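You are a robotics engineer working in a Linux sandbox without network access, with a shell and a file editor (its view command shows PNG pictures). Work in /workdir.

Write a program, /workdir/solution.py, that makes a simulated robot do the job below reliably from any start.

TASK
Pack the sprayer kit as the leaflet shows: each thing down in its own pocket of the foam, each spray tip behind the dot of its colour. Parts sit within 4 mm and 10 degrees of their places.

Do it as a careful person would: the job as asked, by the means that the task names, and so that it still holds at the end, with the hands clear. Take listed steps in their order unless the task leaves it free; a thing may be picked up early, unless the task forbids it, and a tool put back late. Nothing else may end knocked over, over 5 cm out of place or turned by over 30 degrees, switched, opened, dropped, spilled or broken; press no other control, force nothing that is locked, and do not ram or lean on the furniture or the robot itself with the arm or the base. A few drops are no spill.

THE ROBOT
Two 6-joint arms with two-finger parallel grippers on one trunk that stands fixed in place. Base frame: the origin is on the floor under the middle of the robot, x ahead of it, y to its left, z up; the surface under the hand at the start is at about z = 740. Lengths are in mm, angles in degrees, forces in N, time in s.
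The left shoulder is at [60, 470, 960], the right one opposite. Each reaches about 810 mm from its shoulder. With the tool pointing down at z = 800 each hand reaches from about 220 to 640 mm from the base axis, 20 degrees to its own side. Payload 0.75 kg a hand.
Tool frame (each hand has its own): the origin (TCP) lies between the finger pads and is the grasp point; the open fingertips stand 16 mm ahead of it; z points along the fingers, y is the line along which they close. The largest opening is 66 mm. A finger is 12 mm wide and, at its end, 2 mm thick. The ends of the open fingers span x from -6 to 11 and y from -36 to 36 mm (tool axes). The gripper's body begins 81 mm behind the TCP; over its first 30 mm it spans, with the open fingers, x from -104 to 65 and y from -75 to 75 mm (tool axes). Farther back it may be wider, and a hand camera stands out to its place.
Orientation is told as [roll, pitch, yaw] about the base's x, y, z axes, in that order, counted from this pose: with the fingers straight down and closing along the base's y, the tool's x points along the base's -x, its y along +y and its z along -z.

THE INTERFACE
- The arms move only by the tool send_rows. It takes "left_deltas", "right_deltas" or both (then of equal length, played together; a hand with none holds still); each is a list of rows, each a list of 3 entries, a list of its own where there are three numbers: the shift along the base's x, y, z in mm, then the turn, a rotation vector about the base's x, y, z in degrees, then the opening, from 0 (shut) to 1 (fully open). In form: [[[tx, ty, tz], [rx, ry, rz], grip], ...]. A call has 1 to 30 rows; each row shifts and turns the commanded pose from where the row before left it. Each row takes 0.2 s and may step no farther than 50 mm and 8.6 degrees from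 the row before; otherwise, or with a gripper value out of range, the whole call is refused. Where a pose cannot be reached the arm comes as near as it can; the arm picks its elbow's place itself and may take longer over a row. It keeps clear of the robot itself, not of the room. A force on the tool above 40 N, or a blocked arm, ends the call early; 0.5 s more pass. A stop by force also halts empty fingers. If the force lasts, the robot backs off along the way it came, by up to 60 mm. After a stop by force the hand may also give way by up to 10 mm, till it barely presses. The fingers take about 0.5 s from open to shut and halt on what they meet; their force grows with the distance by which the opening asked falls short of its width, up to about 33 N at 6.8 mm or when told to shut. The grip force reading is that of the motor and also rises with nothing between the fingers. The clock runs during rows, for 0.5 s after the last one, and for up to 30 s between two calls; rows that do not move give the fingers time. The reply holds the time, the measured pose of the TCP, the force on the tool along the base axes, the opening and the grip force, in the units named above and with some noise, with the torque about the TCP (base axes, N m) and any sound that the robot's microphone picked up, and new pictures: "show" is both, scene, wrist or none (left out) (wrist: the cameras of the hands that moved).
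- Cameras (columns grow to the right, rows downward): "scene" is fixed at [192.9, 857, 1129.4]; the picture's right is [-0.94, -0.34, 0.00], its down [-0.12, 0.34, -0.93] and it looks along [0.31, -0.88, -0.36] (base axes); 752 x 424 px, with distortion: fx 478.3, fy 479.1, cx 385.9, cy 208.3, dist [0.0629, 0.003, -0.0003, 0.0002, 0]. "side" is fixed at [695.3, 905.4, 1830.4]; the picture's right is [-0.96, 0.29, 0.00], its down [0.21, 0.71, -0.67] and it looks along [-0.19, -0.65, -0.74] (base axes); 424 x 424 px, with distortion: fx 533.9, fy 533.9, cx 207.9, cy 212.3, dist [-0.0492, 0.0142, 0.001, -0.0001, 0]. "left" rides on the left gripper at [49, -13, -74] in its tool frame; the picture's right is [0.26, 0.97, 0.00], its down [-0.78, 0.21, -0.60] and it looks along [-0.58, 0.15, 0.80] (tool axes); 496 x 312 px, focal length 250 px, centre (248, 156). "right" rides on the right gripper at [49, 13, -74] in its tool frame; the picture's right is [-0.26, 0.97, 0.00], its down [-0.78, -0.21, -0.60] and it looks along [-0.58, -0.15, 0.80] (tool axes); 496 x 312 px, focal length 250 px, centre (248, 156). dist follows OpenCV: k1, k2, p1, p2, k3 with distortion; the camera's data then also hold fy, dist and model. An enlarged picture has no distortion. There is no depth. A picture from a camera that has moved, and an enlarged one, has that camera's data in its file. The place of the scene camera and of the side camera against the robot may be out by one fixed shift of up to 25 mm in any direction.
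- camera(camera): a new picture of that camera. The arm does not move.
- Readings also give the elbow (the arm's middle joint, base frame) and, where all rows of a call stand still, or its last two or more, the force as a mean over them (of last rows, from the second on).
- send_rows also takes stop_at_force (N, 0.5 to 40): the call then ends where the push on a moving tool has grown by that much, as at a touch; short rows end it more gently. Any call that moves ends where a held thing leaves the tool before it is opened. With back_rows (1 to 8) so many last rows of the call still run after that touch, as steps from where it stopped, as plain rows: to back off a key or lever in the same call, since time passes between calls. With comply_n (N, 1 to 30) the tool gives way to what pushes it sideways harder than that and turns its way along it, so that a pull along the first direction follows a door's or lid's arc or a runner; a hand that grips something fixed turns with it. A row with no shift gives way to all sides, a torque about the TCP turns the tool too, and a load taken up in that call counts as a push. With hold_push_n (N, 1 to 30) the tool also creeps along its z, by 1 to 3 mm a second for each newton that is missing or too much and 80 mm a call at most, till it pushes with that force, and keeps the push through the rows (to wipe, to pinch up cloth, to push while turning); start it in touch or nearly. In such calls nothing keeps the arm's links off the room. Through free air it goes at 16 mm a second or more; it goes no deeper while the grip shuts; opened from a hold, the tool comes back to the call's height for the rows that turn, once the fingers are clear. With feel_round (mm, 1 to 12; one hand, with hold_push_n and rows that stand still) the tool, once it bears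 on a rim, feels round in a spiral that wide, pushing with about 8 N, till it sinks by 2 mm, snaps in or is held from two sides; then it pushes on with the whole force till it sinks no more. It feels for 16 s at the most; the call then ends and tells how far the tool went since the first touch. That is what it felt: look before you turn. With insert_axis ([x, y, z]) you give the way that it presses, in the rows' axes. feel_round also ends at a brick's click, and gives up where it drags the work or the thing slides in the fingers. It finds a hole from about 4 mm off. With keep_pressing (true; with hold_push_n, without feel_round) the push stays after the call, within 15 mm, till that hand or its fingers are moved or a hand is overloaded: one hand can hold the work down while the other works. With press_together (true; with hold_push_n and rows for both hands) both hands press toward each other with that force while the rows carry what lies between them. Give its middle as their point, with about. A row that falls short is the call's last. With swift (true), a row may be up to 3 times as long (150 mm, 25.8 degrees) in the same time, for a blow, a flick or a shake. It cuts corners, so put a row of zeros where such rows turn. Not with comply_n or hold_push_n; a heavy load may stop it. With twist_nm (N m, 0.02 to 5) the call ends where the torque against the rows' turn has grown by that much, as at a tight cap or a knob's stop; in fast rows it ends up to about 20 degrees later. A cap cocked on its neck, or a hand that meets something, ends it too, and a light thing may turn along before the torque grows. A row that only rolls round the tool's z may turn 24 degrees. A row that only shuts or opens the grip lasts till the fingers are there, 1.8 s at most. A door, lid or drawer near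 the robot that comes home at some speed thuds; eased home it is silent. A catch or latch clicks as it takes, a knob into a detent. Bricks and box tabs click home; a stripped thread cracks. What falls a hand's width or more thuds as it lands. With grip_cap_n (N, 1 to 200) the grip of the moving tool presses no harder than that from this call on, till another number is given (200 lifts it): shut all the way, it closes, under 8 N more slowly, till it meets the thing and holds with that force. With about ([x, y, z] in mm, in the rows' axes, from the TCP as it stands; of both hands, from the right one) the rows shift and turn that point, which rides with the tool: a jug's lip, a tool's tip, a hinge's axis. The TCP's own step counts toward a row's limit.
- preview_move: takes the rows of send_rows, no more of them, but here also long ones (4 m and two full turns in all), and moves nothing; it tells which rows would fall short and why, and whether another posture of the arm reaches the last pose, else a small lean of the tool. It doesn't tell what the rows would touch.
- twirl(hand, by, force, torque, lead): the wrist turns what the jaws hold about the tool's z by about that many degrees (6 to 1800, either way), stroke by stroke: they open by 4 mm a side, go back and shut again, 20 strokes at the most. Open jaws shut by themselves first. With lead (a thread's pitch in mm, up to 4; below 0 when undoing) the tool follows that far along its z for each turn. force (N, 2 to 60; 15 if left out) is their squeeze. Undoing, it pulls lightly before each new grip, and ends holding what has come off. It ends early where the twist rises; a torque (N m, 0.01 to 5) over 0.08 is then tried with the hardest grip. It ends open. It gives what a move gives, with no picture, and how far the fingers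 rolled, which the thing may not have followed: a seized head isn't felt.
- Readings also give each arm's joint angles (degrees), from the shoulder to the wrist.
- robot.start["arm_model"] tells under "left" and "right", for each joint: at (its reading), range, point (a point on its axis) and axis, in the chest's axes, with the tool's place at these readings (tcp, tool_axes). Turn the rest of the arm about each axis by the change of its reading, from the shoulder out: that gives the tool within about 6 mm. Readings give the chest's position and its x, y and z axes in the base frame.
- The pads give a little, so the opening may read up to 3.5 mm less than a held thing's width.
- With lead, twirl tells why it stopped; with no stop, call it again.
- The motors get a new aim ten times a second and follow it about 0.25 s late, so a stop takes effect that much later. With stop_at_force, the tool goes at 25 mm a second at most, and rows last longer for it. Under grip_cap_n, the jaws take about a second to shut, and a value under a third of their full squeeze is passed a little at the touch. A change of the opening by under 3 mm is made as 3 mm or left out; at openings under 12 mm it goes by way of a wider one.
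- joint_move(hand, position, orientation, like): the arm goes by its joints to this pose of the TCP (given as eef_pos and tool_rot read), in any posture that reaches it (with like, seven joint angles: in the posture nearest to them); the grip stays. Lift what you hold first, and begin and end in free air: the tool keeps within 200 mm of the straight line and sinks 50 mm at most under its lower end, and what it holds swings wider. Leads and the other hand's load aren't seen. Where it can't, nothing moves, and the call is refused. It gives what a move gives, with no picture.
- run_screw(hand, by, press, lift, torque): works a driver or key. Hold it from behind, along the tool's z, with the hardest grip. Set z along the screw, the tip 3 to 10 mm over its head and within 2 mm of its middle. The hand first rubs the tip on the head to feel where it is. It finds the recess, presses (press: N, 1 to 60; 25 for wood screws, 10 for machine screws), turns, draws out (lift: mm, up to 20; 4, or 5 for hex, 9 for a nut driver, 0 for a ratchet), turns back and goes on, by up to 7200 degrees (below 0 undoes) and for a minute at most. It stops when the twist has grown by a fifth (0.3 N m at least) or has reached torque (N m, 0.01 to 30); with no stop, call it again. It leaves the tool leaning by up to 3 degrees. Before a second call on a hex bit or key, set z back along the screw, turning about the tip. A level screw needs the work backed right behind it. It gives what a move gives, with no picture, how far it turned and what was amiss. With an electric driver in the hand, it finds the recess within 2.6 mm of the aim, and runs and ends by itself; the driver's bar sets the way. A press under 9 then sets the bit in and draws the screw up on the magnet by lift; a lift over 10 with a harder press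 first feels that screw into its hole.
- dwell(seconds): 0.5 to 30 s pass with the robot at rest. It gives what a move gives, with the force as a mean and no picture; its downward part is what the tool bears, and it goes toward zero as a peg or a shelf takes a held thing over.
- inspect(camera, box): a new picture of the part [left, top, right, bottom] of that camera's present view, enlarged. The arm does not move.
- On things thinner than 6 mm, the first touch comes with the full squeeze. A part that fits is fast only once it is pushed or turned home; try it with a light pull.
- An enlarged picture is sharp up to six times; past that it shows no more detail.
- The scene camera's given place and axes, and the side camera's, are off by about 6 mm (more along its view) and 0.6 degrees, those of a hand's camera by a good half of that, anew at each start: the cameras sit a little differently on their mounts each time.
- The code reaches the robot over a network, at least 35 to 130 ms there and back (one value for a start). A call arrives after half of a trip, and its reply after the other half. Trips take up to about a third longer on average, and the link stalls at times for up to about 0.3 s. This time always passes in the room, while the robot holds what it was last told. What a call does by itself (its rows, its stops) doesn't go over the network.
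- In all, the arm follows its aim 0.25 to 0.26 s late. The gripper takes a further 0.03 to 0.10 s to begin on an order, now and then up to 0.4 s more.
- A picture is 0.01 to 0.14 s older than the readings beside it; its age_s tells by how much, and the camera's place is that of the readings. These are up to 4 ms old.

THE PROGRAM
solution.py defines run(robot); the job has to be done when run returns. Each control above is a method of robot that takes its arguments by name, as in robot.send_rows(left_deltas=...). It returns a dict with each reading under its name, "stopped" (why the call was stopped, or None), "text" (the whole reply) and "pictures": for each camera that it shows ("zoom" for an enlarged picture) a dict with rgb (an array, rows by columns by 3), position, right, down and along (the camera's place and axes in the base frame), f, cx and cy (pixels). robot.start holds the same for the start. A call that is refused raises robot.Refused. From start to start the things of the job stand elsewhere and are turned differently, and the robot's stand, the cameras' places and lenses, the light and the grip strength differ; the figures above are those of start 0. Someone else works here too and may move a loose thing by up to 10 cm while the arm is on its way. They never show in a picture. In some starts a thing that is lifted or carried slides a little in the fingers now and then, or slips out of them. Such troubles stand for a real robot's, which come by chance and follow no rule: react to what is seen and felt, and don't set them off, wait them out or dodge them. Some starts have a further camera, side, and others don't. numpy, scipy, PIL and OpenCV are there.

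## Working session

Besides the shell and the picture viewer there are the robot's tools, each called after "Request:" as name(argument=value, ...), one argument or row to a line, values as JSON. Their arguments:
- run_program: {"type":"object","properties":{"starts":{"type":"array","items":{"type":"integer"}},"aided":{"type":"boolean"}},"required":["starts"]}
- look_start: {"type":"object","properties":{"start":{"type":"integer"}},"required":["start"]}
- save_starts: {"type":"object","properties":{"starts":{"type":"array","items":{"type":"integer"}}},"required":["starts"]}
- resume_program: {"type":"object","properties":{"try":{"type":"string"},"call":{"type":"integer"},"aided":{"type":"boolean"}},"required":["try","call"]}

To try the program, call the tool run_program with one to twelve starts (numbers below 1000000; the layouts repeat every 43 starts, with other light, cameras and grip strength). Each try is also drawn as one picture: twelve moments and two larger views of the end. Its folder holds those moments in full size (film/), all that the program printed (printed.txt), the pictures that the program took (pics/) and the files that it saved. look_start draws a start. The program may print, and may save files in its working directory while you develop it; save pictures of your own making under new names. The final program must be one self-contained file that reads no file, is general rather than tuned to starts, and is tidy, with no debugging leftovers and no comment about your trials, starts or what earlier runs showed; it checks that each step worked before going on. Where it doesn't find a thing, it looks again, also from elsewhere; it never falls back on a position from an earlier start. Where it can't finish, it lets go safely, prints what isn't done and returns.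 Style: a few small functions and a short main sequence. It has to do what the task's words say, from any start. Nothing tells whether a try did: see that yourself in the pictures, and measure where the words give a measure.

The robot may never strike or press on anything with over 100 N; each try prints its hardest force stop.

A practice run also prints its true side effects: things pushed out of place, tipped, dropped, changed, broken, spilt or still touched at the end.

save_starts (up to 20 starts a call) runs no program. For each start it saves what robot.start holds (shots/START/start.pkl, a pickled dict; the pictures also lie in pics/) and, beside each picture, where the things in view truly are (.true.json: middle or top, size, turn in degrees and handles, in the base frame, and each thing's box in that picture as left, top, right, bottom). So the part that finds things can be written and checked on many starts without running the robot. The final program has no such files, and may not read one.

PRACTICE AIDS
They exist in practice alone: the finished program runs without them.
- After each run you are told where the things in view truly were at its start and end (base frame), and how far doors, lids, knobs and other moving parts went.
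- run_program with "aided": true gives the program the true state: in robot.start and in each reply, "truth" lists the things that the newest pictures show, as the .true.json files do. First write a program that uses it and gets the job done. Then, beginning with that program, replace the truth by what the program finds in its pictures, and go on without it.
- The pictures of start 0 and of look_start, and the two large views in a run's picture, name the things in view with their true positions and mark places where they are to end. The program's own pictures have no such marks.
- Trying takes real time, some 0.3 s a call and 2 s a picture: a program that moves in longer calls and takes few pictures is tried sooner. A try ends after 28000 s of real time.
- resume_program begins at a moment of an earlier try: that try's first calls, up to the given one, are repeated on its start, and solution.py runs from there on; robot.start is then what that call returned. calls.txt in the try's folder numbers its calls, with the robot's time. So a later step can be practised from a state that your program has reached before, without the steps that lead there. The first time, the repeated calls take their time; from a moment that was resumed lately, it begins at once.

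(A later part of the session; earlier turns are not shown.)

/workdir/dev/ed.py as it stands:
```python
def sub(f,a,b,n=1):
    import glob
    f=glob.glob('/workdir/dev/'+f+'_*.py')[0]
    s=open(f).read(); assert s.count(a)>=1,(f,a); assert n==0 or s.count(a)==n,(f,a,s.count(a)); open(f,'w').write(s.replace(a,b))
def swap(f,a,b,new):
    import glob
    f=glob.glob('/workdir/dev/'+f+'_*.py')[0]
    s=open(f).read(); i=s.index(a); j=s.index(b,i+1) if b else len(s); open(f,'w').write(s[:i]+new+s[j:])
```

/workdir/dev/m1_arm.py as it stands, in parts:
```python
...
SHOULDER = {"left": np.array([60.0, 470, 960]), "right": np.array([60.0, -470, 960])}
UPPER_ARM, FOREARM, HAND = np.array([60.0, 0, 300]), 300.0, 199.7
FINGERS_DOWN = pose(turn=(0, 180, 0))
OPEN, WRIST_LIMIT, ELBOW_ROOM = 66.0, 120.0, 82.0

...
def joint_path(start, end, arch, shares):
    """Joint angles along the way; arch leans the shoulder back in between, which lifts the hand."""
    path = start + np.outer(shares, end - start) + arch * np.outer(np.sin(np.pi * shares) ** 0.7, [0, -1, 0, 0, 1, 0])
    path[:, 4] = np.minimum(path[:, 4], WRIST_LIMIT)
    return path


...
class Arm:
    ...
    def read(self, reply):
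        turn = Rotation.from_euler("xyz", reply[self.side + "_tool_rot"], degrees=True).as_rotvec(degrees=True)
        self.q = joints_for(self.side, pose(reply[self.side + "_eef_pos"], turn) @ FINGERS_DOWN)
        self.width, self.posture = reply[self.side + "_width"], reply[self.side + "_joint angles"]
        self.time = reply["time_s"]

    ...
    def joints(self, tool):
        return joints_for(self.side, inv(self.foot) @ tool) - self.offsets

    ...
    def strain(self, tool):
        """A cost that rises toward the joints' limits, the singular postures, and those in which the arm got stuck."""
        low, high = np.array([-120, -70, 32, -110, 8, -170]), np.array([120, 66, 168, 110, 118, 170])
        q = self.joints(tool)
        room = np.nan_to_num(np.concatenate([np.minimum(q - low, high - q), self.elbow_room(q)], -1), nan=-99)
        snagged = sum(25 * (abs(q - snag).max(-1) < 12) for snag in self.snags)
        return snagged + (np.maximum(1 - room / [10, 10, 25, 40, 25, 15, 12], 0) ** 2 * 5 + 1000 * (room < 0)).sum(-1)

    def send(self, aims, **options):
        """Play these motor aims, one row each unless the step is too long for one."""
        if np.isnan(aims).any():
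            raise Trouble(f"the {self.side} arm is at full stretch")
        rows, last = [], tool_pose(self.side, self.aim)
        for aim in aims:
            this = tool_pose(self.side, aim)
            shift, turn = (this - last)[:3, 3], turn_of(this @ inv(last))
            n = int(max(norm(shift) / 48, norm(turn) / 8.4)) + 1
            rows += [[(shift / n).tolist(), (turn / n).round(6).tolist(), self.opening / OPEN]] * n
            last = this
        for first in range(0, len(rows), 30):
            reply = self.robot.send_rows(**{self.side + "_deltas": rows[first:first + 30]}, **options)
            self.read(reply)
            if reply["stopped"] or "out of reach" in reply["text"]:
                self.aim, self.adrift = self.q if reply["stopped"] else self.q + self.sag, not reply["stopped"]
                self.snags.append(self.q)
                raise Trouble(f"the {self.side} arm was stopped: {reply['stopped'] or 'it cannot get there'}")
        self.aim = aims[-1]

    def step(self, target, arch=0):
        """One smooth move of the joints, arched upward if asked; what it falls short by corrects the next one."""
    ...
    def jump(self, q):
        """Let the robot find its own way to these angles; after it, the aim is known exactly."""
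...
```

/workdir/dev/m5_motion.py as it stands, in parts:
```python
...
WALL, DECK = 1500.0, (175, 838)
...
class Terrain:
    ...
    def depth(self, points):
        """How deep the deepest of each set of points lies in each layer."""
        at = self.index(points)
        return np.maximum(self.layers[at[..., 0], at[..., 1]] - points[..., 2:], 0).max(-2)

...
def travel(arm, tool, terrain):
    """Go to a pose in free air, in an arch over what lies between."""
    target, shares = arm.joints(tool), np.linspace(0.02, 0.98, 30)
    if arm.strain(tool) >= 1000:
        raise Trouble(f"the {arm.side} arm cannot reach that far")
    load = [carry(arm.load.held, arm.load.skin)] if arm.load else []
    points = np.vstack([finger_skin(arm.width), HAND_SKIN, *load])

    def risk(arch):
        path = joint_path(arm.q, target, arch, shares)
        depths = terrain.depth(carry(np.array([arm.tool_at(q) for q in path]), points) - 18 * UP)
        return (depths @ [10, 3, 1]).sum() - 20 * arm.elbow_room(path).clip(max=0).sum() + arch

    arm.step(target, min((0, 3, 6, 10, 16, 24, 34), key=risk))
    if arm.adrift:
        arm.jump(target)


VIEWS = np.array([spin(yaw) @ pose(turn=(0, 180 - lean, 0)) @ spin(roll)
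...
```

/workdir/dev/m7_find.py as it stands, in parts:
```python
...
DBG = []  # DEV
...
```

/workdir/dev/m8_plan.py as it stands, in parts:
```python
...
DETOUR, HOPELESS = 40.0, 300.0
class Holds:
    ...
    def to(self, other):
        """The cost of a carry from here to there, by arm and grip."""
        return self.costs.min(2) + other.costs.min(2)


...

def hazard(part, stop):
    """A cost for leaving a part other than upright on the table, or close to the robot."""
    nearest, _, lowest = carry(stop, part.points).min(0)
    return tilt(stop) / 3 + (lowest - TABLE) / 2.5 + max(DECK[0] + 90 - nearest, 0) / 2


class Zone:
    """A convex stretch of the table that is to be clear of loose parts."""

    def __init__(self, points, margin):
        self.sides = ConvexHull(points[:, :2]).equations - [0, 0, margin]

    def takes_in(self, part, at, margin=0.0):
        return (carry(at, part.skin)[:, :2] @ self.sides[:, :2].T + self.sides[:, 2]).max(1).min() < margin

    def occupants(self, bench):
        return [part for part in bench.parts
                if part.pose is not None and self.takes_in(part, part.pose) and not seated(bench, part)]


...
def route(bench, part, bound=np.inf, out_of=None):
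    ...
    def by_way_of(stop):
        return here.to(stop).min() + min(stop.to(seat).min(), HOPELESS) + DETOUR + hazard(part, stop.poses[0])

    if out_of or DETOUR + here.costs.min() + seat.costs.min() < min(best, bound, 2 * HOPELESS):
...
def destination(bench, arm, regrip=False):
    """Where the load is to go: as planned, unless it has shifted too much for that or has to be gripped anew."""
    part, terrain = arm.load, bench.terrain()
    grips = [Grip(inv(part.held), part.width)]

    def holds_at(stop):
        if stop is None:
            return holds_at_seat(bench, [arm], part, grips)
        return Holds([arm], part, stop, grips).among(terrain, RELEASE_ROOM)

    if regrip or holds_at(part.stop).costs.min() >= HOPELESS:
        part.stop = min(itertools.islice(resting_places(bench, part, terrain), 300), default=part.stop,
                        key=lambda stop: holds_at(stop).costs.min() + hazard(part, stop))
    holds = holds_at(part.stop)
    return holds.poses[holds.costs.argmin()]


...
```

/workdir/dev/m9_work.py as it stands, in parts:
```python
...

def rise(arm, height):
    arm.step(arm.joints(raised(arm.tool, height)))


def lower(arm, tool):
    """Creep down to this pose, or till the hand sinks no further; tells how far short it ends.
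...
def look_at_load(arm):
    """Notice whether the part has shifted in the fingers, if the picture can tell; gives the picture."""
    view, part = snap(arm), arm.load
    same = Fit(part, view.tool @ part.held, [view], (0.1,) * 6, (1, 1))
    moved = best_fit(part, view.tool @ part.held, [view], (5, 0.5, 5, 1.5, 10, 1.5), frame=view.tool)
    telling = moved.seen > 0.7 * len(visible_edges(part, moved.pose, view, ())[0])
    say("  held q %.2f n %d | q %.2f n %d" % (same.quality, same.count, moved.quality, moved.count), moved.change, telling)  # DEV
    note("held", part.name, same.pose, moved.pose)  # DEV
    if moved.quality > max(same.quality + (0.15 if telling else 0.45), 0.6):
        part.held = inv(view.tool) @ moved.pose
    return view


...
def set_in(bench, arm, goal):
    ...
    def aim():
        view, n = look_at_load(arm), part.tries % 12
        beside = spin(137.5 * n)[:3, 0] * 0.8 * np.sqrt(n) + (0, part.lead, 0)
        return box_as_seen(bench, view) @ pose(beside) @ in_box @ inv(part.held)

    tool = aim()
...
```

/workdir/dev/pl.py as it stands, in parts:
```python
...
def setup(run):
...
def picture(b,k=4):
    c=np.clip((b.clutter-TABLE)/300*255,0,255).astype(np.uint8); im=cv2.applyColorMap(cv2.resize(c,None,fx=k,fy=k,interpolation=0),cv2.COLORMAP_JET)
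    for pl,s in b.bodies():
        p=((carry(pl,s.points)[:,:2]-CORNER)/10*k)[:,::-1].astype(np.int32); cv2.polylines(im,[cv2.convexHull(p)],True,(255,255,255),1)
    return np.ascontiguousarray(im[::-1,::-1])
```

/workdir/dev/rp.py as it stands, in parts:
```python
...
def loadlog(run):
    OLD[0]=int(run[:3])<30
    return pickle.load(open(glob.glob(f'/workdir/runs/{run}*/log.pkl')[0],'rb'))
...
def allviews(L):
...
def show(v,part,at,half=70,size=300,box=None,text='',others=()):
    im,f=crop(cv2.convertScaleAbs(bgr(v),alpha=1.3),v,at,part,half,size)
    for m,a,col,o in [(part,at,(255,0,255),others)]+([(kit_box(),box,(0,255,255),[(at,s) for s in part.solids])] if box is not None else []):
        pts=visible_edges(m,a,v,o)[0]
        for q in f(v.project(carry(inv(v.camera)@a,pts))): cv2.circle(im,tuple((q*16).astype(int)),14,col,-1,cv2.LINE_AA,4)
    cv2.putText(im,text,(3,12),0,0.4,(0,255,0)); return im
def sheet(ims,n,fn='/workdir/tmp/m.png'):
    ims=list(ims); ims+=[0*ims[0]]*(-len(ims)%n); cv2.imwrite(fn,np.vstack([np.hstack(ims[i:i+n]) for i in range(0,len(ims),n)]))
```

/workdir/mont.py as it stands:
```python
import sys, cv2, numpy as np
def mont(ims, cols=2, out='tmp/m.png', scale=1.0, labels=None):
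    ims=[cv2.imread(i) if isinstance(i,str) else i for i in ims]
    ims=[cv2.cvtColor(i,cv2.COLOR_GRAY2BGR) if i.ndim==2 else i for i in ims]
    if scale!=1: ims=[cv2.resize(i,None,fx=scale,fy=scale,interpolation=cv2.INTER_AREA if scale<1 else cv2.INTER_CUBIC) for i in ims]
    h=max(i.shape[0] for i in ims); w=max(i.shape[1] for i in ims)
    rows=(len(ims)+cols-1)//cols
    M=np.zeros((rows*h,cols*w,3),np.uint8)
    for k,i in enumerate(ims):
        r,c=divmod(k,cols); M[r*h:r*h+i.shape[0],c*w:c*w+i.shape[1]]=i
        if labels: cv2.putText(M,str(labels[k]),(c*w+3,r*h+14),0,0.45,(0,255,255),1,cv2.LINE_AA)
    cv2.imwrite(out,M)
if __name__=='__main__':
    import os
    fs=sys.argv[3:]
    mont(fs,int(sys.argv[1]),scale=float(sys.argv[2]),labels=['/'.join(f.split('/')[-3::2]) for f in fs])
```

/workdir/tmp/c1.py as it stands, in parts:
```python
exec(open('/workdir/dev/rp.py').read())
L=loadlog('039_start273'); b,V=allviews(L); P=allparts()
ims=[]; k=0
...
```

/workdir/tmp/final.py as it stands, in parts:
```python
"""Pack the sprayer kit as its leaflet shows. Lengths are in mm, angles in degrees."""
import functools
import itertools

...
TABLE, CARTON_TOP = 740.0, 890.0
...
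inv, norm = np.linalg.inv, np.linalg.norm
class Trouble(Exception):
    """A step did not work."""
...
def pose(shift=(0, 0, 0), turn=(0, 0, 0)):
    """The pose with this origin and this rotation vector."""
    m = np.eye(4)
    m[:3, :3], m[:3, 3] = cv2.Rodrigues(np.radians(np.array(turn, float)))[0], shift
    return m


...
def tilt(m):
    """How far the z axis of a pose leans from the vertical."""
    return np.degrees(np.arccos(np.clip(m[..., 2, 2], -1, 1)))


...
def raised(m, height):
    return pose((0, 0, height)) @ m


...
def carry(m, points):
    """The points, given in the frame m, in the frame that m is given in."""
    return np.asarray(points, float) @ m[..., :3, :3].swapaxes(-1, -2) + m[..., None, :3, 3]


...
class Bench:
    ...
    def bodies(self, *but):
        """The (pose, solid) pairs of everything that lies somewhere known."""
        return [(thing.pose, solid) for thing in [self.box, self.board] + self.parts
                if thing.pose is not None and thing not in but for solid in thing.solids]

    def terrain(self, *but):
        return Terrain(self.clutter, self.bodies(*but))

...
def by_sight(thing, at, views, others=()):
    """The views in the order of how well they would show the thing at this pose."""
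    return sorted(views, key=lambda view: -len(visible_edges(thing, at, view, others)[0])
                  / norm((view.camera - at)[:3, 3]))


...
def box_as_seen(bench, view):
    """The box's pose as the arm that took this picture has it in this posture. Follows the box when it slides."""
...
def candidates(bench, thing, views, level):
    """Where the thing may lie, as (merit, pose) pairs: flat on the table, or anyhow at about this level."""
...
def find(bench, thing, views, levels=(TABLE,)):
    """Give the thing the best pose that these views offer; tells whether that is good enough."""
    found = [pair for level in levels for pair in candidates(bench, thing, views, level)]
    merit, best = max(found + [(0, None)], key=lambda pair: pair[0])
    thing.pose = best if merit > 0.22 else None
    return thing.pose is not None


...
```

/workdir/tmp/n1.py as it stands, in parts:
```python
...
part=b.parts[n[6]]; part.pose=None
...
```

```bash
cd /workdir && f=runs/039_start274/say.txt; n=$(grep -n "^cup right" $f | head -1 | cut -d: -f1); sed -n "$n,$((n+14))p" $f | cut -c1-200; grep "check cable\|check brush" $f | cut -c1-100; python3 - <<'E'
exec(open('/workdir/dev/rp.py').read())
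L=loadlog('039_start274')
idx=[i for i,l in enumerate(L) if l[0]=='note' and l[1] in('close','grip','held') and l[2][0]=='cup']
i0=idx[0]
for i in range(i0-3,i0+32):
    n,a,r=L[i]
    if n=='send_rows':
        s='left' if 'left_deltas' in a else 'right'; print(i,s,len(a[s+'_deltas']),r[s+'_eef_pos'],np.round(r[s+'_joint angles']),r[s+'_width'])
    else: print(i,n,a if n!='note' else (a,r[0] if isinstance(r[0],str) else ''))
E
```

```text
cup right cost 3 total 3 lean 25  
  close q 0.96 n 180 [-1.1  0.2  0.2 -0.8 -0.5  0.6 -0. ]
  close q 0.96 n 185 [-0.4 -0.2  0.2 -0.9  0.9 -0.2  0. ]
  grip 36.6/37.0 q 0.78 n 120 [-0.2  0.3  0.   0.  -0.   0.4  0.2] [-1.5 -0.   2.1]
  held q 0.78 n 120 | q 0.85 n 129 [ 0.8  0.3 -1.2  0.   1.2  0.1 -0.6] True
  held q 0.71 n 109 | q 0.79 n 119 [ 0.9  0.2 -1.1  0.2  1.1  0.2 -0.7] True
  box  q 0.96 n 246 [-0.  -0.5 -0.  -0.  -0.  -0.   0. ]
  held q 0.77 n 118 | q 0.80 n 120 [ 1.1  0.3 -1.6  0.   1.3  0.1 -1. ] True
  box  q 0.95 n 138 [-0.4 -0.1 -0.2  0.1 -0.  -0.   0. ]
     (-0.2 0.1 -28.1)(0.1 0.1 -25.2)(0.0 0.0 -23.2)(-0.1 0.0 -20.8)(-0.1 -0.3 -19.1)(0.0 -0.4 -16.8)(-0.2 -0.4 -15.2)(-0.4 -0.4 -14.4)(-0.5 0.1 -13.2)(-0.4 0.1 -13.1)(-0.7 0.2 -12.9)(-0.7 0.7 -10.2)(-
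  held q 0.29 n 44 | q 0.90 n 128 [-2.8  0.  -5.3  1.8 12.7  0.5 -0.1] True
  held q 0.94 n 144 | q 0.97 n 151 [-0.1  0.1 -0.1  0.3  0.6  0.1 -0.2] True
  box  q 0.95 n 145 [ 0.1 -0.  -0.3  0.2 -0.   0.  -0. ]
     (-0.8 -1.4 -35.5)(0.5 -0.7 -26.6)(0.4 -0.7 -26.1)(-0.0 -1.3 -26.0)(0.5 -0.5 -22.2)(0.3 -0.6 -21.4)(0.2 -0.3 -21.1)(-0.7 -0.6 -19.5)(-0.7 -0.5 -18.6)(0.7 0.0 -13.9)(0.6 -0.1 -13.9)(0.6 -0.1 -13.7)
  held q 0.15 n 23 | q 0.81 n 113 [-3.6 -0.2 -1.  -0.9 11.6 -0.6  0.3] True
  check cable hank q 0.93 n 240 [ 2.9 -3.4 -0.6 -1.2  0.3 -0.3  0.1]
  check cable hank q 0.99 n 424 [ 2.9 -4.2 -0.5 -3.5  0.4 -0.3  0.2]
  check cable hank q 0.91 n 224 [ 1.   2.3  3.3  7.4  1.4 -0.3  0.2]
  check cable hank q 0.95 n 389 [ 0.9  2.2  3.2  6.2  1.5 -0.1  0.3]
  check cable hank q 0.87 n 214 [ 0.6  0.6  2.7 -4.1  1.   0.7  0.1]
  check cable hank q 0.94 n 399 [ 0.7  0.2  2.9 -4.6  0.9  0.6  0.2]
  check cable hank q 0.87 n 229 [ 0.8  0.6  2.8  3.8  1.4 -0.   0.1]
  check cable hank q 0.95 n 395 [0.7 1.2 3.2 6.  1.5 0.1 0.2]
  check cable hank q 0.85 n 220 [ 0.1  0.1 -1.2  3.4  0.7  0.8 -0. ]
  check brush q 0.91 n 266 [ 0.5 -1.9  3.5 -3.9  3.8  0.2  0.1]
  check brush q 0.91 n 444 [ 0.7 -1.9  3.5 -3.9  2.   0.3 -0. ]
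  check brush q 0.96 n 305 [-0.5 -2.3  3.1 -3.6  0.2 -0.4  0.1]
  check brush q 0.96 n 480 [-0.5 -2.   3.2 -3.9  0.6 -0.3  0.1]
  check brush q 0.92 n 286 [ 1.  -3.4  4.3 -3.1 -8.6  0.7 -0.8]
  check brush q 0.90 n 442 [ 0.7 -3.7  3.6 -3.9  1.5  0.2 -0.1]
  check brush q 0.95 n 284 [-0.7  0.3  0.2  0.3 -0.4 -0.9  0. ]
  check cable hank q 0.91 n 223 [-0.1 -0.3  0.2 -1.8  0.6  0.3  0.1]
  check brush q 0.97 n 282 [ 0.5 -0.3 -0.6  0.3 -3.9  0.   0.3]
1448 note ('check', 'adaptor')
1449 right 21 [589.5, -530.6, 868.1] [  -0.   31.    0.   86.  -24.   48. -121.] 65.8
1450 camera {'camera': 'right'}
1451 note ('close', 'cup')
1452 right 7 [576.4, -524.6, 816.5] [   1.   34.    0.   91.  -28.   42. -115.] 65.8
1453 right 4 [576.6, -525.2, 819.5] [   1.   34.    0.   92.  -28.   42. -115.] 65.8
1454 camera {'camera': 'right'}
1455 note ('close', 'cup')
1456 right 6 [584.6, -529.6, 814.7] [   1.   36.    0.   89.  -30.   43. -115.] 65.8
1457 right 5 [585.0, -530.3, 796.0] [   1.   38.    0.   89.  -30.   40. -113.] 65.8
1458 right 5 [584.6, -530.2, 777.6] [   1.   40.    0.   89.  -32.   38. -111.] 65.8
1459 right 3 [583.4, -530.5, 775.4] [   1.   41.    0.   89.  -32.   38. -111.] 36.6
1460 camera {'camera': 'right'}
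1461 note ('grip', 'cup')
1462 right 9 [582.4, -530.2, 856.9] [   1.   32.    0.   87.  -26.   49. -119.] 36.6
1463 camera {'camera': 'right'}
1464 note ('held', 'cup')
1465 right 17 [581.1, -146.9, 878.9] [  37.   48.    0.   52.  -19.   66. -126.] 36.6
1466 camera {'camera': 'right'}
1467 note ('held', 'cup')
1468 note ('box', '')
1469 right 6 [583.9, -144.1, 831.2] [  38.   52.    0.   54.  -20.   60. -124.] 36.6
1470 right 3 [583.5, -146.4, 830.5] [  37.   52.    0.   54.  -21.   60. -123.] 36.6
1471 camera {'camera': 'right'}
1472 note ('held', 'cup')
1473 note ('box', '')
1474 right 4 [583.8, -146.6, 821.8] [  38.   53.    0.   55.  -21.   59. -122.] 36.6
1475 right 3 [583.5, -146.6, 818.9] [  38.   53.    0.   55.  -21.   58. -122.] 36.6
1476 right 1 [583.6, -146.5, 816.9] [  38.   53.    0.   55.  -21.   58. -122.] 36.6
1477 right 1 [583.7, -146.5, 814.5] [  38.   53.    0.   55.  -22.   58. -122.] 36.6
1478 right 1 [583.7, -146.2, 812.8] [  38.   54.    0.   55.  -22.   58. -122.] 36.6
1479 right 1 [583.6, -146.1, 810.5] [  38.   54.    0.   55.  -22.   58. -121.] 36.6
1480 right 1 [583.8, -146.1, 809.0] [  38.   54.    0.   55.  -22.   57. -121.] 36.6
1481 right 1 [584.0, -146.1, 808.1] [  38.   54.    0.   55.  -22.   57. -121.] 36.6
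1482 right 1 [584.1, -146.6, 806.9] [  38.   54.    0.   55.  -22.   57. -121.] 36.6
```

```bash
cd /workdir && f=runs/039_start274/say.txt; n=$(grep -n "^cup right" $f | head -1 | cut -d: -f1); sed -n "$((n+9)),$((n+36))p" $f | cut -c1-420;  python3 - <<'E'
exec(open('/workdir/dev/rp.py').read())
L=loadlog('039_start274')
for i in range(1492,1560):
    n,a,r=L[i]
    if n=='send_rows':
        s='left' if 'left_deltas' in a else 'right'
        if len(a[s+'_deltas'])>1: print(i,s,len(a[s+'_deltas']),r[s+'_eef_pos'],np.round(r[s+'_joint angles']),r[s+'_width'])
    elif n=='note': print(i,n,a,r[0] if isinstance(r[0],str) else '')
E
```

```text
     (-0.2 0.1 -28.1)(0.1 0.1 -25.2)(0.0 0.0 -23.2)(-0.1 0.0 -20.8)(-0.1 -0.3 -19.1)(0.0 -0.4 -16.8)(-0.2 -0.4 -15.2)(-0.4 -0.4 -14.4)(-0.5 0.1 -13.2)(-0.4 0.1 -13.1)(-0.7 0.2 -12.9)(-0.7 0.7 -10.2)(-0.4 0.9 -9.2) [ 1.   1.3 -0.7] [ 0.2 -0.1  0.4]
  held q 0.29 n 44 | q 0.90 n 128 [-2.8  0.  -5.3  1.8 12.7  0.5 -0.1] True
  held q 0.94 n 144 | q 0.97 n 151 [-0.1  0.1 -0.1  0.3  0.6  0.1 -0.2] True
  box  q 0.95 n 145 [ 0.1 -0.  -0.3  0.2 -0.   0.  -0. ]
     (-0.8 -1.4 -35.5)(0.5 -0.7 -26.6)(0.4 -0.7 -26.1)(-0.0 -1.3 -26.0)(0.5 -0.5 -22.2)(0.3 -0.6 -21.4)(0.2 -0.3 -21.1)(-0.7 -0.6 -19.5)(-0.7 -0.5 -18.6)(0.7 0.0 -13.9)(0.6 -0.1 -13.9)(0.6 -0.1 -13.7)(0.6 -0.2 -13.7) [  0.6  -0.2 -13.6] [-0.3  0.6 -0.6]
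  held q 0.15 n 23 | q 0.81 n 113 [-3.6 -0.2 -1.  -0.9 11.6 -0.6  0.3] True
  box  q 0.89 n 119 [-0.1 -0.1 -0.2  0.   0.  -0.   0.1]
TROUBLE the right arm cannot reach that far 
TROUBLE the right arm cannot reach that far 
TROUBLE the right arm cannot reach that far 
TROUBLE the right arm cannot reach that far 
TROUBLE the right arm cannot reach that far 
TROUBLE the right arm cannot reach that far 
TROUBLE the right arm cannot reach that far 
TROUBLE the right arm cannot reach that far 
  held q 0.91 n 126 | q 0.91 n 124 [ 0.9  0.1 -1.2 -0.1 -0.5 -0.2 -0.4] True
     (-0.7 -0.3 -12.4)(-1.8 -0.2 -12.9)(-2.6 -0.2 -12.0)(-1.7 -0.1 -10.1)(-1.8 -0.4 -8.1)(0.7 0.2 -5.2)(0.9 0.2 -4.2)(1.2 0.2 -2.6)(0.9 0.1 -2.3)(0.4 0.5 -1.7)(0.3 0.6 -1.5) [-0.3  0.   2. ] [-0.1  0.3  0.7]
funnel right cost 4 total 4 lean 30  
  close q 0.95 n 113 [-0.6 -0.5  0.3  0.1  1.  -0.3  0.2]
  close q 0.97 n 115 [-0.2 -0.1  0.4 -0.3 -0.2 -0.5  0.1]
  grip 10.2/11.0 q 1.00 n 53 [ 0.1  1.   0.   0.   0.1 -0.5  0.1] [ 0.2  0.7 -0.1]
  held q 1.00 n 53 | q 1.00 n 54 [-0.  -0.3  0.1 -0.2  0.1 -0.5 -0.1] True
  held q 1.00 n 53 | q 1.00 n 54 [ 0.2 -0.2 -0.4 -0.2  0.  -0.3 -0.1] True
  box  q 0.90 n 231 [ 0.1  0.4 -0.1  0.  -0.1  0.1 -0.5]
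  held q 1.00 n 53 | q 1.00 n 54 [ 0.3 -0.2 -0.6 -0.2  0.  -0.2 -0.2] True
  box  q 0.93 n 165 [-0.3 -0.4 -0.1  0.1 -0.   0.1 -0.1]
     (-0.9 0.5 -27.1)(-1.0 0.3 -23.6)(-1.7 -0.2 -23.3)(-1.6 -0.1 -21.6)(0.0 0.5 -17.7)(-0.2 0.6 -16.9)(-0.1 0.5 -14.4)(-0.1 -0.2 -12.8)(0.2 -0.2 -11.1)(-0.1 -0.2 -9.1)(0.0 -0.3 -7.0)(0.2 -0.2 -5.5)(0.8 -0.2 -4.1) [ 1.2 -0.  -0.7] [ 0.1 -0.3  0.1]
  held q 1.00 n 53 | q 1.00 n 54 [-0.4 -0.3  0.2 -0.2  0.9 -0.6 -0.2] True
1493 note held cup
1494 note box 
1495 right 14 [588.7, -144.0, 825.4] [  35.   65.    0.   27.   -9.   81. -134.] 35.8
1496 right 3 [587.4, -144.8, 816.6] [  35.   65.    0.   29.   -9.   79. -134.] 35.8
1509 right 8 [587.4, -145.5, 824.9] [  34.   66.    0.   26.   -9.   82. -134.] 35.3
1510 right 3 [587.4, -145.0, 825.9] [  34.   65.    0.   26.   -9.   82. -134.] 35.3
1512 note held cup
1513 note box 
1514 right 30 [579.1, -392.2, 991.5] [10. 34.  0. 53. -3. 90. 28.] 35.3
1515 right 21 [581.6, -513.4, 878.8] [ -5.  37.   0.  70.   1.  71. 124.] 35.3
1517 note held cup
1518 right 9 [568.7, -512.1, 770.5] [ -5.  46.   0.  75.   2.  60. 124.] 35.3
1519 right 4 [570.4, -512.9, 774.6] [ -5.  46.   0.  75.   1.  60. 124.] 35.3
1520 right 4 [570.9, -512.8, 777.4] [ -5.  46.   0.  75.   1.  60. 124.] 35.3
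1521 right 3 [573.9, -512.3, 780.5] [ -5.  45.   0.  74.   1.  60. 125.] 35.3
1522 right 3 [575.0, -512.4, 780.9] [ -5.  45.   0.  74.   1.  60. 125.] 35.3
1533 right 2 [573.6, -512.6, 766.1] [ -5.  46.   0.  75.   1.  58. 125.] 35.3
1534 right 3 [573.4, -512.6, 766.4] [ -5.  46.   0.  75.   1.  58. 125.] 43.3
1535 right 6 [572.8, -512.5, 793.6] [ -5.  44.   0.  75.   1.  62. 126.] 43.3
1536 right 7 [571.7, -512.1, 848.6] [ -5.  39.   0.  73.   2.  69. 126.] 66.0
1537 right 14 [580.2, -427.8, 876.5] [-6. 43.  0. 64. 30. 82. 69.] 66.0
1539 note close funnel
1540 right 7 [579.9, -434.5, 835.0] [-7. 48.  0. 64. 31. 79. 66.] 66.0
1542 note close funnel
1543 right 5 [578.5, -427.5, 822.2] [-6. 48.  0. 66. 31. 77. 66.] 42.6
1544 right 4 [579.4, -427.1, 807.7] [-6. 50.  0. 66. 32. 76. 65.] 38.6
1545 right 5 [580.7, -427.0, 790.1] [-6. 52.  0. 66. 32. 74. 64.] 38.6
1546 right 3 [577.7, -426.5, 787.5] [-6. 52.  0. 67. 32. 73. 64.] 38.6
1547 right 3 [578.9, -426.7, 788.5] [-6. 52.  0. 67. 32. 73. 64.] 38.6
1548 right 3 [579.5, -426.8, 789.4] [-6. 51.  0. 66. 32. 73. 64.] 10.2
1550 note grip funnel
1551 right 8 [578.0, -426.5, 869.9] [-6. 44.  0. 64. 31. 82. 69.] 10.2
1553 note held funnel
1554 right 17 [643.5, -169.0, 895.7] [ 23.  50.   0.  47.  16.  57. 147.] 10.2
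1556 note held funnel
1557 note box 
1558 right 6 [643.2, -169.7, 840.0] [ 23.  54.   0.  51.  18.  50. 145.] 10.2
1559 right 4 [644.3, -169.8, 839.9] [ 23.  54.   0.  50.  17.  51. 145.] 10.2
```

```bash
cd /workdir && f=runs/039_start231/say.txt; n=$(grep -n "^funnel right" $f | head -1 | cut -d: -f1); sed -n "$n,$((n+44))p" $f | grep -v "^  box" | sed 's/^     (.*\(([^)]*)([^)]*)([^)]*)([^)]*) \[\)/ ...\1/' | cut -c1-200; sed -n '/^def funnel/,/^def /p;/^def brush/,/^def /p' dev/m3_kit.py;  python3 - <<'E'
exec(open('/workdir/dev/rp.py').read())
L=loadlog('039_start273')
for i in range(1274,1286):
    n,a,r=L[i]
    if n=='send_rows':
        s='left' if 'left_deltas' in a else 'right'
        print(i,s,len(a[s+'_deltas']),r[s+'_eef_pos'],np.round(r[s+'_joint angles']),r[s+'_width'],r['text'][r['text'].find('out of reach')-80:][:200] if 'out of reach' in r['text'] else '')
    elif n=='note': print(i,n,a,r[0] if isinstance(r[0],str) else '')
E
```

```text
funnel right cost 6 total 6 lean 40  
  close q 0.95 n 113 [-0.7 -0.7  0.3  0.9  0.2 -0.5  0.1]
  close q 1.00 n 120 [ 0.2  0.2  0.6 -0.6 -0.3  0.1  0.1]
  grip 10.1/11.0 q 1.00 n 54 [-0.3 -0.   0.   0.1 -0.2  0.  -0.1] [-2.1 -0.2  1.1]
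  held q 1.00 n 54 | q 1.00 n 54 [-0.  -0.1  0.2 -0.2 -0.1 -0.2 -0.1] True
  held q 1.00 n 54 | q 1.00 n 54 [-0.  -0.1  0.2 -0.1 -0.2 -0.2 -0.1] True
  held q 1.00 n 54 | q 1.00 n 54 [ 0.1 -0.1 -0.1 -0.2 -0.2 -0.1 -0.1] True
 ...(-0.1 -1.4 -9.7)(0.0 -1.3 -9.7)(0.1 -1.3 -9.7)(0.1 -1.2 -9.6) [ 0.1 -1.2 -9.5] [-0.8  1.8  0.2]
  held q 0.25 n 14 | q 1.00 n 54 [  7.9  -0.2   1.1  -0.4 -14.7  -0.5  -0.1] True
 ...(-3.4 2.6 -22.6)(-3.3 2.2 -22.2)(-2.2 1.4 -20.7)(-1.5 1.2 -20.0) [ -1.   -0.2 -19.6] [1.7 1.9 2.4]
  held q 1.00 n 53 | q 1.00 n 53 [ 0.5  0.  -0.4  0.  -0.4  0.7 -0.1] True
 ...(1.4 0.7 -19.7)(-0.4 0.0 -19.4)(-0.8 -0.6 -19.3)(-1.1 -0.9 -19.1) [ -1.5  -1.2 -19. ] [-0.7  1.1  0.1]
  tries 99
  held q 0.41 n 22 | q 1.00 n 54 [ 1.2 -0.  -0.3  0.3 -3.2  0.4 -0.1] True
TROUBLE the funnel does not go into its pocket 
  held q 1.00 n 54 | q 1.00 n 54 [-0.1  0.   0.1 -0.2 -0.1 -0.1 -0.1] True
 ...(-0.1 -0.7 -4.6)(-0.3 -0.7 -4.5)(-0.5 -0.5 -4.6)(-1.7 0.2 -4.4) [-2.8  0.3 -4. ] [-0.   0.9 -0.3]
  check funnel q 0.96 n 389 [  3.1  16.7  -8.5 -30.    5.1   5.3   0.1]
funnel right cost 6 total 6 lean 40  
  close q 0.96 n 114 [-0.2  0.   0.3 -0.6 -0.3 -0.3  0.1]
  close q 1.00 n 119 [-0.1  0.5  0.6  0.6  0.2  0.4 -0. ]
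  grip 9.8/11.0 q 1.00 n 55 [-0.3 -0.3  0.   0.1 -0.1  0.2 -0.3] [-0.8 -0.6 -0.5]
  held q 0.98 n 54 | q 0.96 n 51 [-0.3 -0.1  0.6  0.  -0.1 -0.3 -0.1] True
  held q 1.00 n 54 | q 1.00 n 54 [-0.2 -0.1  0.4  0.  -0.2 -0.  -0.2] True
  held q 1.00 n 53 | q 1.00 n 54 [-0.1 -0.1  0.2 -0.  -0.2  0.  -0.2] True
 ...(1.4 0.3 -20.7)(0.9 0.2 -20.6)(0.1 -0.2 -20.5)(-0.3 -0.5 -20.6) [ -0.9  -1.1 -20.8] [-0.3  0.2 -0.2]
  held q 0.82 n 45 | q 1.00 n 52 [ 0.6 -0.2  0.1 -0.4 -2.7 -0.5 -0.2] True
 ...(-0.3 -0.1 -21.0)(-0.8 -0.2 -19.9)(-1.2 -0.3 -19.7)(-0.9 -0.6 -18.9) [ -0.9  -0.7 -18.8] [-0.6  2.   0.2]
  held q 1.00 n 52 | q 1.00 n 52 [-0.  -0.1  0.2 -0.1 -0.   0.1 -0.2] True
 ...(-0.2 0.2 -20.7)(-1.0 -0.1 -20.7)(-1.5 -0.4 -20.7)(-2.2 -0.5 -20.3) [ -2.3  -0.7 -20. ] [-0.7  1.2  0.3]
  tries 99
  held q 0.96 n 50 | q 1.00 n 51 [ 0.1 -0.1  0.4 -0.1 -1.2 -0.2 -0.1] True
TROUBLE the funnel does not go into its pocket 
  held q 0.90 n 47 | q 1.00 n 51 [ 0.1 -0.   0.3  0.  -1.3 -0.2 -0.2] True
 ...(0.9 0.5 -5.6)(0.4 0.4 -5.5)(-0.1 0.1 -5.3)(-0.4 -0.0 -5.1) [-0.9  0.2 -4.8] [-0.1  0.3  0.3]
  check funnel q 0.97 n 398 [ 0.6 -0.1  1.1 -0.2 -0.1 -0.2  0.1]
funnel right cost 6 total 6 lean 40  
def brush():
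    solids = [Solid("orange", block(-45, 21.8, -6.1, 6.1, 0, 16.1, 2.7)),
              Solid("white", block(21.8, 45.1, -5.1, 5.1, 1.2, 15.2, 2))]
    from_the_side = turned_about(8, (-90, 0, 0), pinches((-2, 0, 9), 16.1, 5, (0, 180)))
    return Part("brush", (-110, -103, 30), solids, pinches((-2, 0, 11), 12.2, 5, (0, 180)) + from_the_side,
                twins=[SAME, about((0, 0, 8.05), (180, 0, 0))], rests=[UPRIGHT, ROLLED, (0, -90, 0)],
                lookalikes=[REVERSED, ROLLED])


def adaptor():
def funnel():
    """Its last rest is no steady one: set down like that, it rocks upright."""
    solids = [Solid("yellow", lathe((25, 0), (25, 9.8), (6, 26))), Solid("yellow", lathe((6, 26), (5, 44)))]
    grips = pinches((0, 0, 36), 11, 7, (0,), steepest=80) + across(36, 11, steepest=10)
    return Part("funnel", (125, 88, 18), solids, grips, [Mark("dark", ring(3.8, 44))],
                twins=ANY_SPIN, rests=[UPRIGHT, (0, 120.3, 0), (0, 30, 0)], squeeze=15)


def tip(colour, x):
1274 right 3 [542.4, -494.9, 768.1] [ 12.  45.   0.  88. -47.  59. -64.] 10.8 
1276 note grip brush
1277 right 9 [540.1, -496.3, 845.5] [ 12.  36.   0.  87. -43.  68. -72.] 10.8 
1279 note held brush
1280 right 30 [582.4, -145.7, 880.2] [28. 58.  0. 31. 12. 83. 84.] 10.8 
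1281 right 9 [571.4, -73.1, 865.9] [ 31.  70.   0.  14.  24.  84. 118.] 10.8 , 0.0, 14.0, 24.0, 83.6, 117.8]
right_elbow: [320.1, -316.1, 1008.9]
right hand out of reach, approached as far as the arm can: row 8 (row 8: joint 2 at its end (1 is at the shoulder); short by 4.0 mm
1282 right 12 [562.2, -66.8, 852.1] [ 31.  62.   0.  34.  29.  72. 110.] 10.8 
1283 right 5 [567.3, -72.3, 855.0] [ 31.  61.   0.  34.  26.  71. 114.] 10.8 
1285 note held brush
```

```bash
cd /workdir && cat > tmp/e2.py <<'E'
exec(open('/workdir/dev/rp.py').read())
for f in sorted(glob.glob('runs/03[4-9]*/log.pkl')):
    r=f.split('/')[1]; L=loadlog(r)
    if not any(n=='send_rows' and rep['stopped'] for n,a,rep in L[1:]): continue
    for side in SHOULDER:
        aim=None; offs=[]; out=''
        for n,a,rep in L[1:]+[('end',0,0)]:
            if n=='joint_move' and a['hand']==side: aim=np.array(a['position']); out+=' %s JUMP'%(np.median(offs,0).round(1) if offs else ''); offs=[]
            if n=='send_rows' and side+'_deltas' in a:
                aim=aim+np.sum([d[0] for d in a[side+'_deltas']],0); p=np.array(rep[side+'_eef_pos'])
                if rep['stopped']: out+=' %s STOP(%s)'%(np.median(offs,0).round(1) if offs else '',rep['stopped'].split('): ')[1][:12]); offs=[]; aim=p
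                elif 500<p[0]<650 and p[2]>830: offs.append(aim-p)
            if n=='end' and 'STOP' in out: print(r,side,out,np.median(offs,0).round(1) if offs else '')
E
python3 tmp/e2.py
```

```text
034_start49 left   JUMP [ 2.5 -1.6  9.5] JUMP [ 4.3  0.4 23.4] STOP(the force on) [-0.9  1.1 -7.7]
034_start50 left   JUMP [2.8 0.8 7. ] STOP(the held thi) [ 0.3  1.5 -0.7]
035_start93 right   JUMP [-2.1  0.4  8.8] STOP(the force on) [-2.5  0.9 20. ] STOP(the force on)  JUMP [ 0.5 -1.2  8.7] STOP(the force on)  STOP(the force on) [-0.8 -1.7  1. ] STOP(the force on) [-0.8 -1.2 -3.5]
035_start96 right   JUMP [ 1.3 -0.2  9.3] STOP(the held thi) [-2.4  0.1 -2.2]
037_start217 right   JUMP [1.5 1.4 9.8] STOP(the force on) [-0.8 -1.8  4.6]
037_start221 right   JUMP [ 4.7  2.  14.8] STOP(the force on) [-0.8 -2.3  1.9]
038_start230 right   JUMP [ 2.4 -1.4  8.9] STOP(the arm was ) [-1.3 -2.8 12.9] STOP(the arm was ) [2.3 1.4 5.6]
039_start231 right   JUMP [1.7 0.6 9.6] STOP(the force on) [-1.9 -1.2 -5.4]
039_start273 right   JUMP [ 1.8  0.1 10.3] STOP(the held thi) [-3.7  0.2 -2.9] STOP(the force on) [-0.8 -1.4  7.3]
```

```bash
cd /workdir && python3 - <<'E'
exec(open('dev/ed.py').read())
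sub('m0','import functools\n','import contextlib\nimport functools\n')
sub('m1','''                self.aim, self.adrift = self.q if reply["stopped"] else self.q + self.sag, not reply["stopped"]
''','''                self.aim, self.adrift = self.q + self.sag, True
''')
sub('m5','''    if arm.adrift:
        arm.jump(target)
''','''    if arm.adrift:
        with contextlib.suppress(arm.robot.Refused):
            arm.jump(target)
''')
sub('m1','''OPEN, WRIST_LIMIT, ELBOW_ROOM''','''LEAN_BACK = np.array([0, -1, 0, 0, 1, 0])
OPEN, WRIST_LIMIT, ELBOW_ROOM''')
sub('m1','''** 0.7, [0, -1, 0, 0, 1, 0])''','''** 0.7, LEAN_BACK)''')
sub('m9','''def rise(arm, height):
    arm.step(arm.joints(raised(arm.tool, height)))
''','''def rise(arm, height):
    """Go straight up or, at full stretch, as nearly so as leaning the shoulder back does."""
    target = arm.joints(raised(arm.tool, height))
    arm.step(target if target[2] > 24 else arm.q + LEAN_BACK * np.degrees(height / (2 * FOREARM)))
''')
sub('m9','''        return box_as_seen(bench, view) @ pose(beside) @ in_box @ inv(part.held)
''','''        tool = box_as_seen(bench, view) @ pose(beside) @ in_box @ inv(part.held)
        if arm.strain(tool) >= 1000:
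            part.tries += 1
            raise Trouble(f"the {part.name} is no longer held so that it can be set in")
        return tool
''')
sub('m9','''    if moved.quality > max(same.quality + (0.15 if telling else 0.45), 0.6):
''','''    if moved.quality > max(same.quality + (0.45 if not telling else 0.15 if part.tries < 2 else 0.06), 0.6):
''')
sub('m9','''    """Notice whether the part has shifted in the fingers, if the picture can tell; gives the picture."""
''','''    """Notice whether the part has shifted in the fingers, the more readily after misses; gives the picture."""
''')
sub('m8','''        return here.to(stop).min() + min(stop.to(seat).min(), HOPELESS) + DETOUR + hazard(part, stop.poses[0])
''','''        onward = min(stop.to(seat).min(), HOPELESS) * (0.2 if out_of else 1)
        return here.to(stop).min() + onward + DETOUR + hazard(part, stop.poses[0], terrain)
''')
swap('m8','def hazard(','class Zone','''def hazard(part, stop, terrain):
    """A cost for leaving a part other than upright on the table, or close to other things or to the robot."""
    nearest, _, lowest = carry(stop, part.points).min(0)
    crowding = terrain.depth(carry(stop, part.skin))[2] - 10
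    return tilt(stop) / 3 + 2 * DETOUR * (lowest > TABLE + 10) + crowding / 2 + max(DECK[0] + 90 - nearest, 0) / 2


''')
sub('m8','hazard(part, stop))','hazard(part, stop, terrain))')
E
cat tmp/n1.py; cat > tmp/c2.py <<'E'
exec(open('/workdir/dev/pl.py').read())
run,name=sys.argv[1:3]; ks=list(map(int,sys.argv[3:]))
L=loadlog(run); b=setup(run); b2,V=allviews(L); b.arms=b2.arms
F=[(i,l[2]) for i,l in enumerate(L) if l[0]=='note' and l[1]=='find' and l[2][0]==name]
ims=[]
for k in ks:
    i,f=F[k]; views=[v for v in V if v.i<i][-f[2]:]
    for p,at in zip(b.parts,f[3]): p.pose=at
    b.box.pose=f[4]; t=b.parts[f[6]]; t.last_place=f[5]; t.pose=None
    rows=[]
    for level in (TABLE,TABLE+32,TABLE+58):
        for m,at in candidates(b,t,views,level): rows.append((m,level,at,DBG[-1]))
    rows.sort(key=lambda x:-x[0])
    for m,level,at,d in rows[:4]:
        print(k,len(views),'%.2f'%m,level,carry(at,[t.middle])[0],round(tilt(at)),np.round(d,2))
    for m,level,at,d in rows[:2]:
        for v in by_sight(t,at,views,b.bodies(t))[:3]: ims.append(show(v,t,at,35,220,others=b.bodies(t)))
sheet(ims,6)
E
python3 tmp/c2.py 039_start273 'green tip' 1 2 5 6
```

```text
"n1.py run name [k]: candidates of the initial find"
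exec(open('/workdir/tmp/p4.py').read().split("if __name__")[0])
run,name=sys.argv[1:3]; k=int(sys.argv[3]) if len(sys.argv)>3 else 0
L=loadlog(run); b=setup(run); b2,V=allviews(L); views=V[:24]
i,n=[(i,l[2]) for i,l in enumerate(L) if l[0]=='note' and l[1]=='find' and l[2][0]==name][k]
for p,s in zip(b.parts,n[3]): p.pose=s
part=b.parts[n[6]]; part.pose=None
views=[v for v in V if v.i<i][-n[2]:] if n[2]!=24 or k>1 else views
ims=[]
for (m,at) in candidates(b,part,views,TABLE):
    print('%.2f'%m,carry(at,[part.middle])[0],round(tilt(at)),np.round(DBG[-1],2))
    if m>0.15: ims+=[show(v,part,at,half=35 if part.radius<30 else 60,size=200,text='%.2f'%m) for v in by_sight(part,at,views,b.bodies(part))[:4]]
sheet(ims[:24],8)
1 4 0.13 772.0 [437.2   25.93 787.82] 96 [  0.79 329.     0.24   1.  ]
1 4 0.12 772.0 [437.89  23.47 793.16] 27 [  0.68 346.     0.26   1.  ]
1 4 0.11 772.0 [437.82  23.58 793.23] 27 [  0.65 338.     0.26   1.  ]
1 4 0.09 798.0 [436.96  17.02 798.8 ] 100 [  0.72 280.     0.2    1.  ]
2 24 0.17 772.0 [434.87  25.18 789.42] 102 [  0.77 302.     0.33   1.  ]
2 24 0.15 772.0 [436.89  23.31 783.03] 90 [  0.73 294.     0.32   1.  ]
2 24 0.11 772.0 [434.68  18.35 779.34] 5 [  0.65 247.     0.25   1.  ]
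2 24 0.09 772.0 [434.34  18.24 779.72] 3 [  0.6  231.     0.25   1.  ]
5 4 0.13 772.0 [434.91  26.51 785.2 ] 26 [  0.75 274.     0.24   1.  ]
5 4 0.13 772.0 [434.18  27.81 784.47] 28 [  0.77 292.     0.22   1.  ]
5 4 0.13 798.0 [433.9   18.11 789.47] 91 [  0.9  319.     0.19   1.  ]
5 4 0.12 772.0 [436.89  24.98 787.86] 93 [  0.8  326.     0.21   1.  ]
6 24 0.13 772.0 [440.39  23.33 788.41] 94 [  0.69 267.     0.33   1.  ]
6 24 0.13 772.0 [436.72  23.31 784.03] 78 [  0.74 236.     0.27   1.  ]
6 24 0.12 772.0 [434.87  17.38 792.03] 89 [  0.79 380.     0.23   1.  ]
6 24 0.11 772.0 [433.16  29.16 785.74] 71 [  0.71 397.     0.25   1.  ]
```

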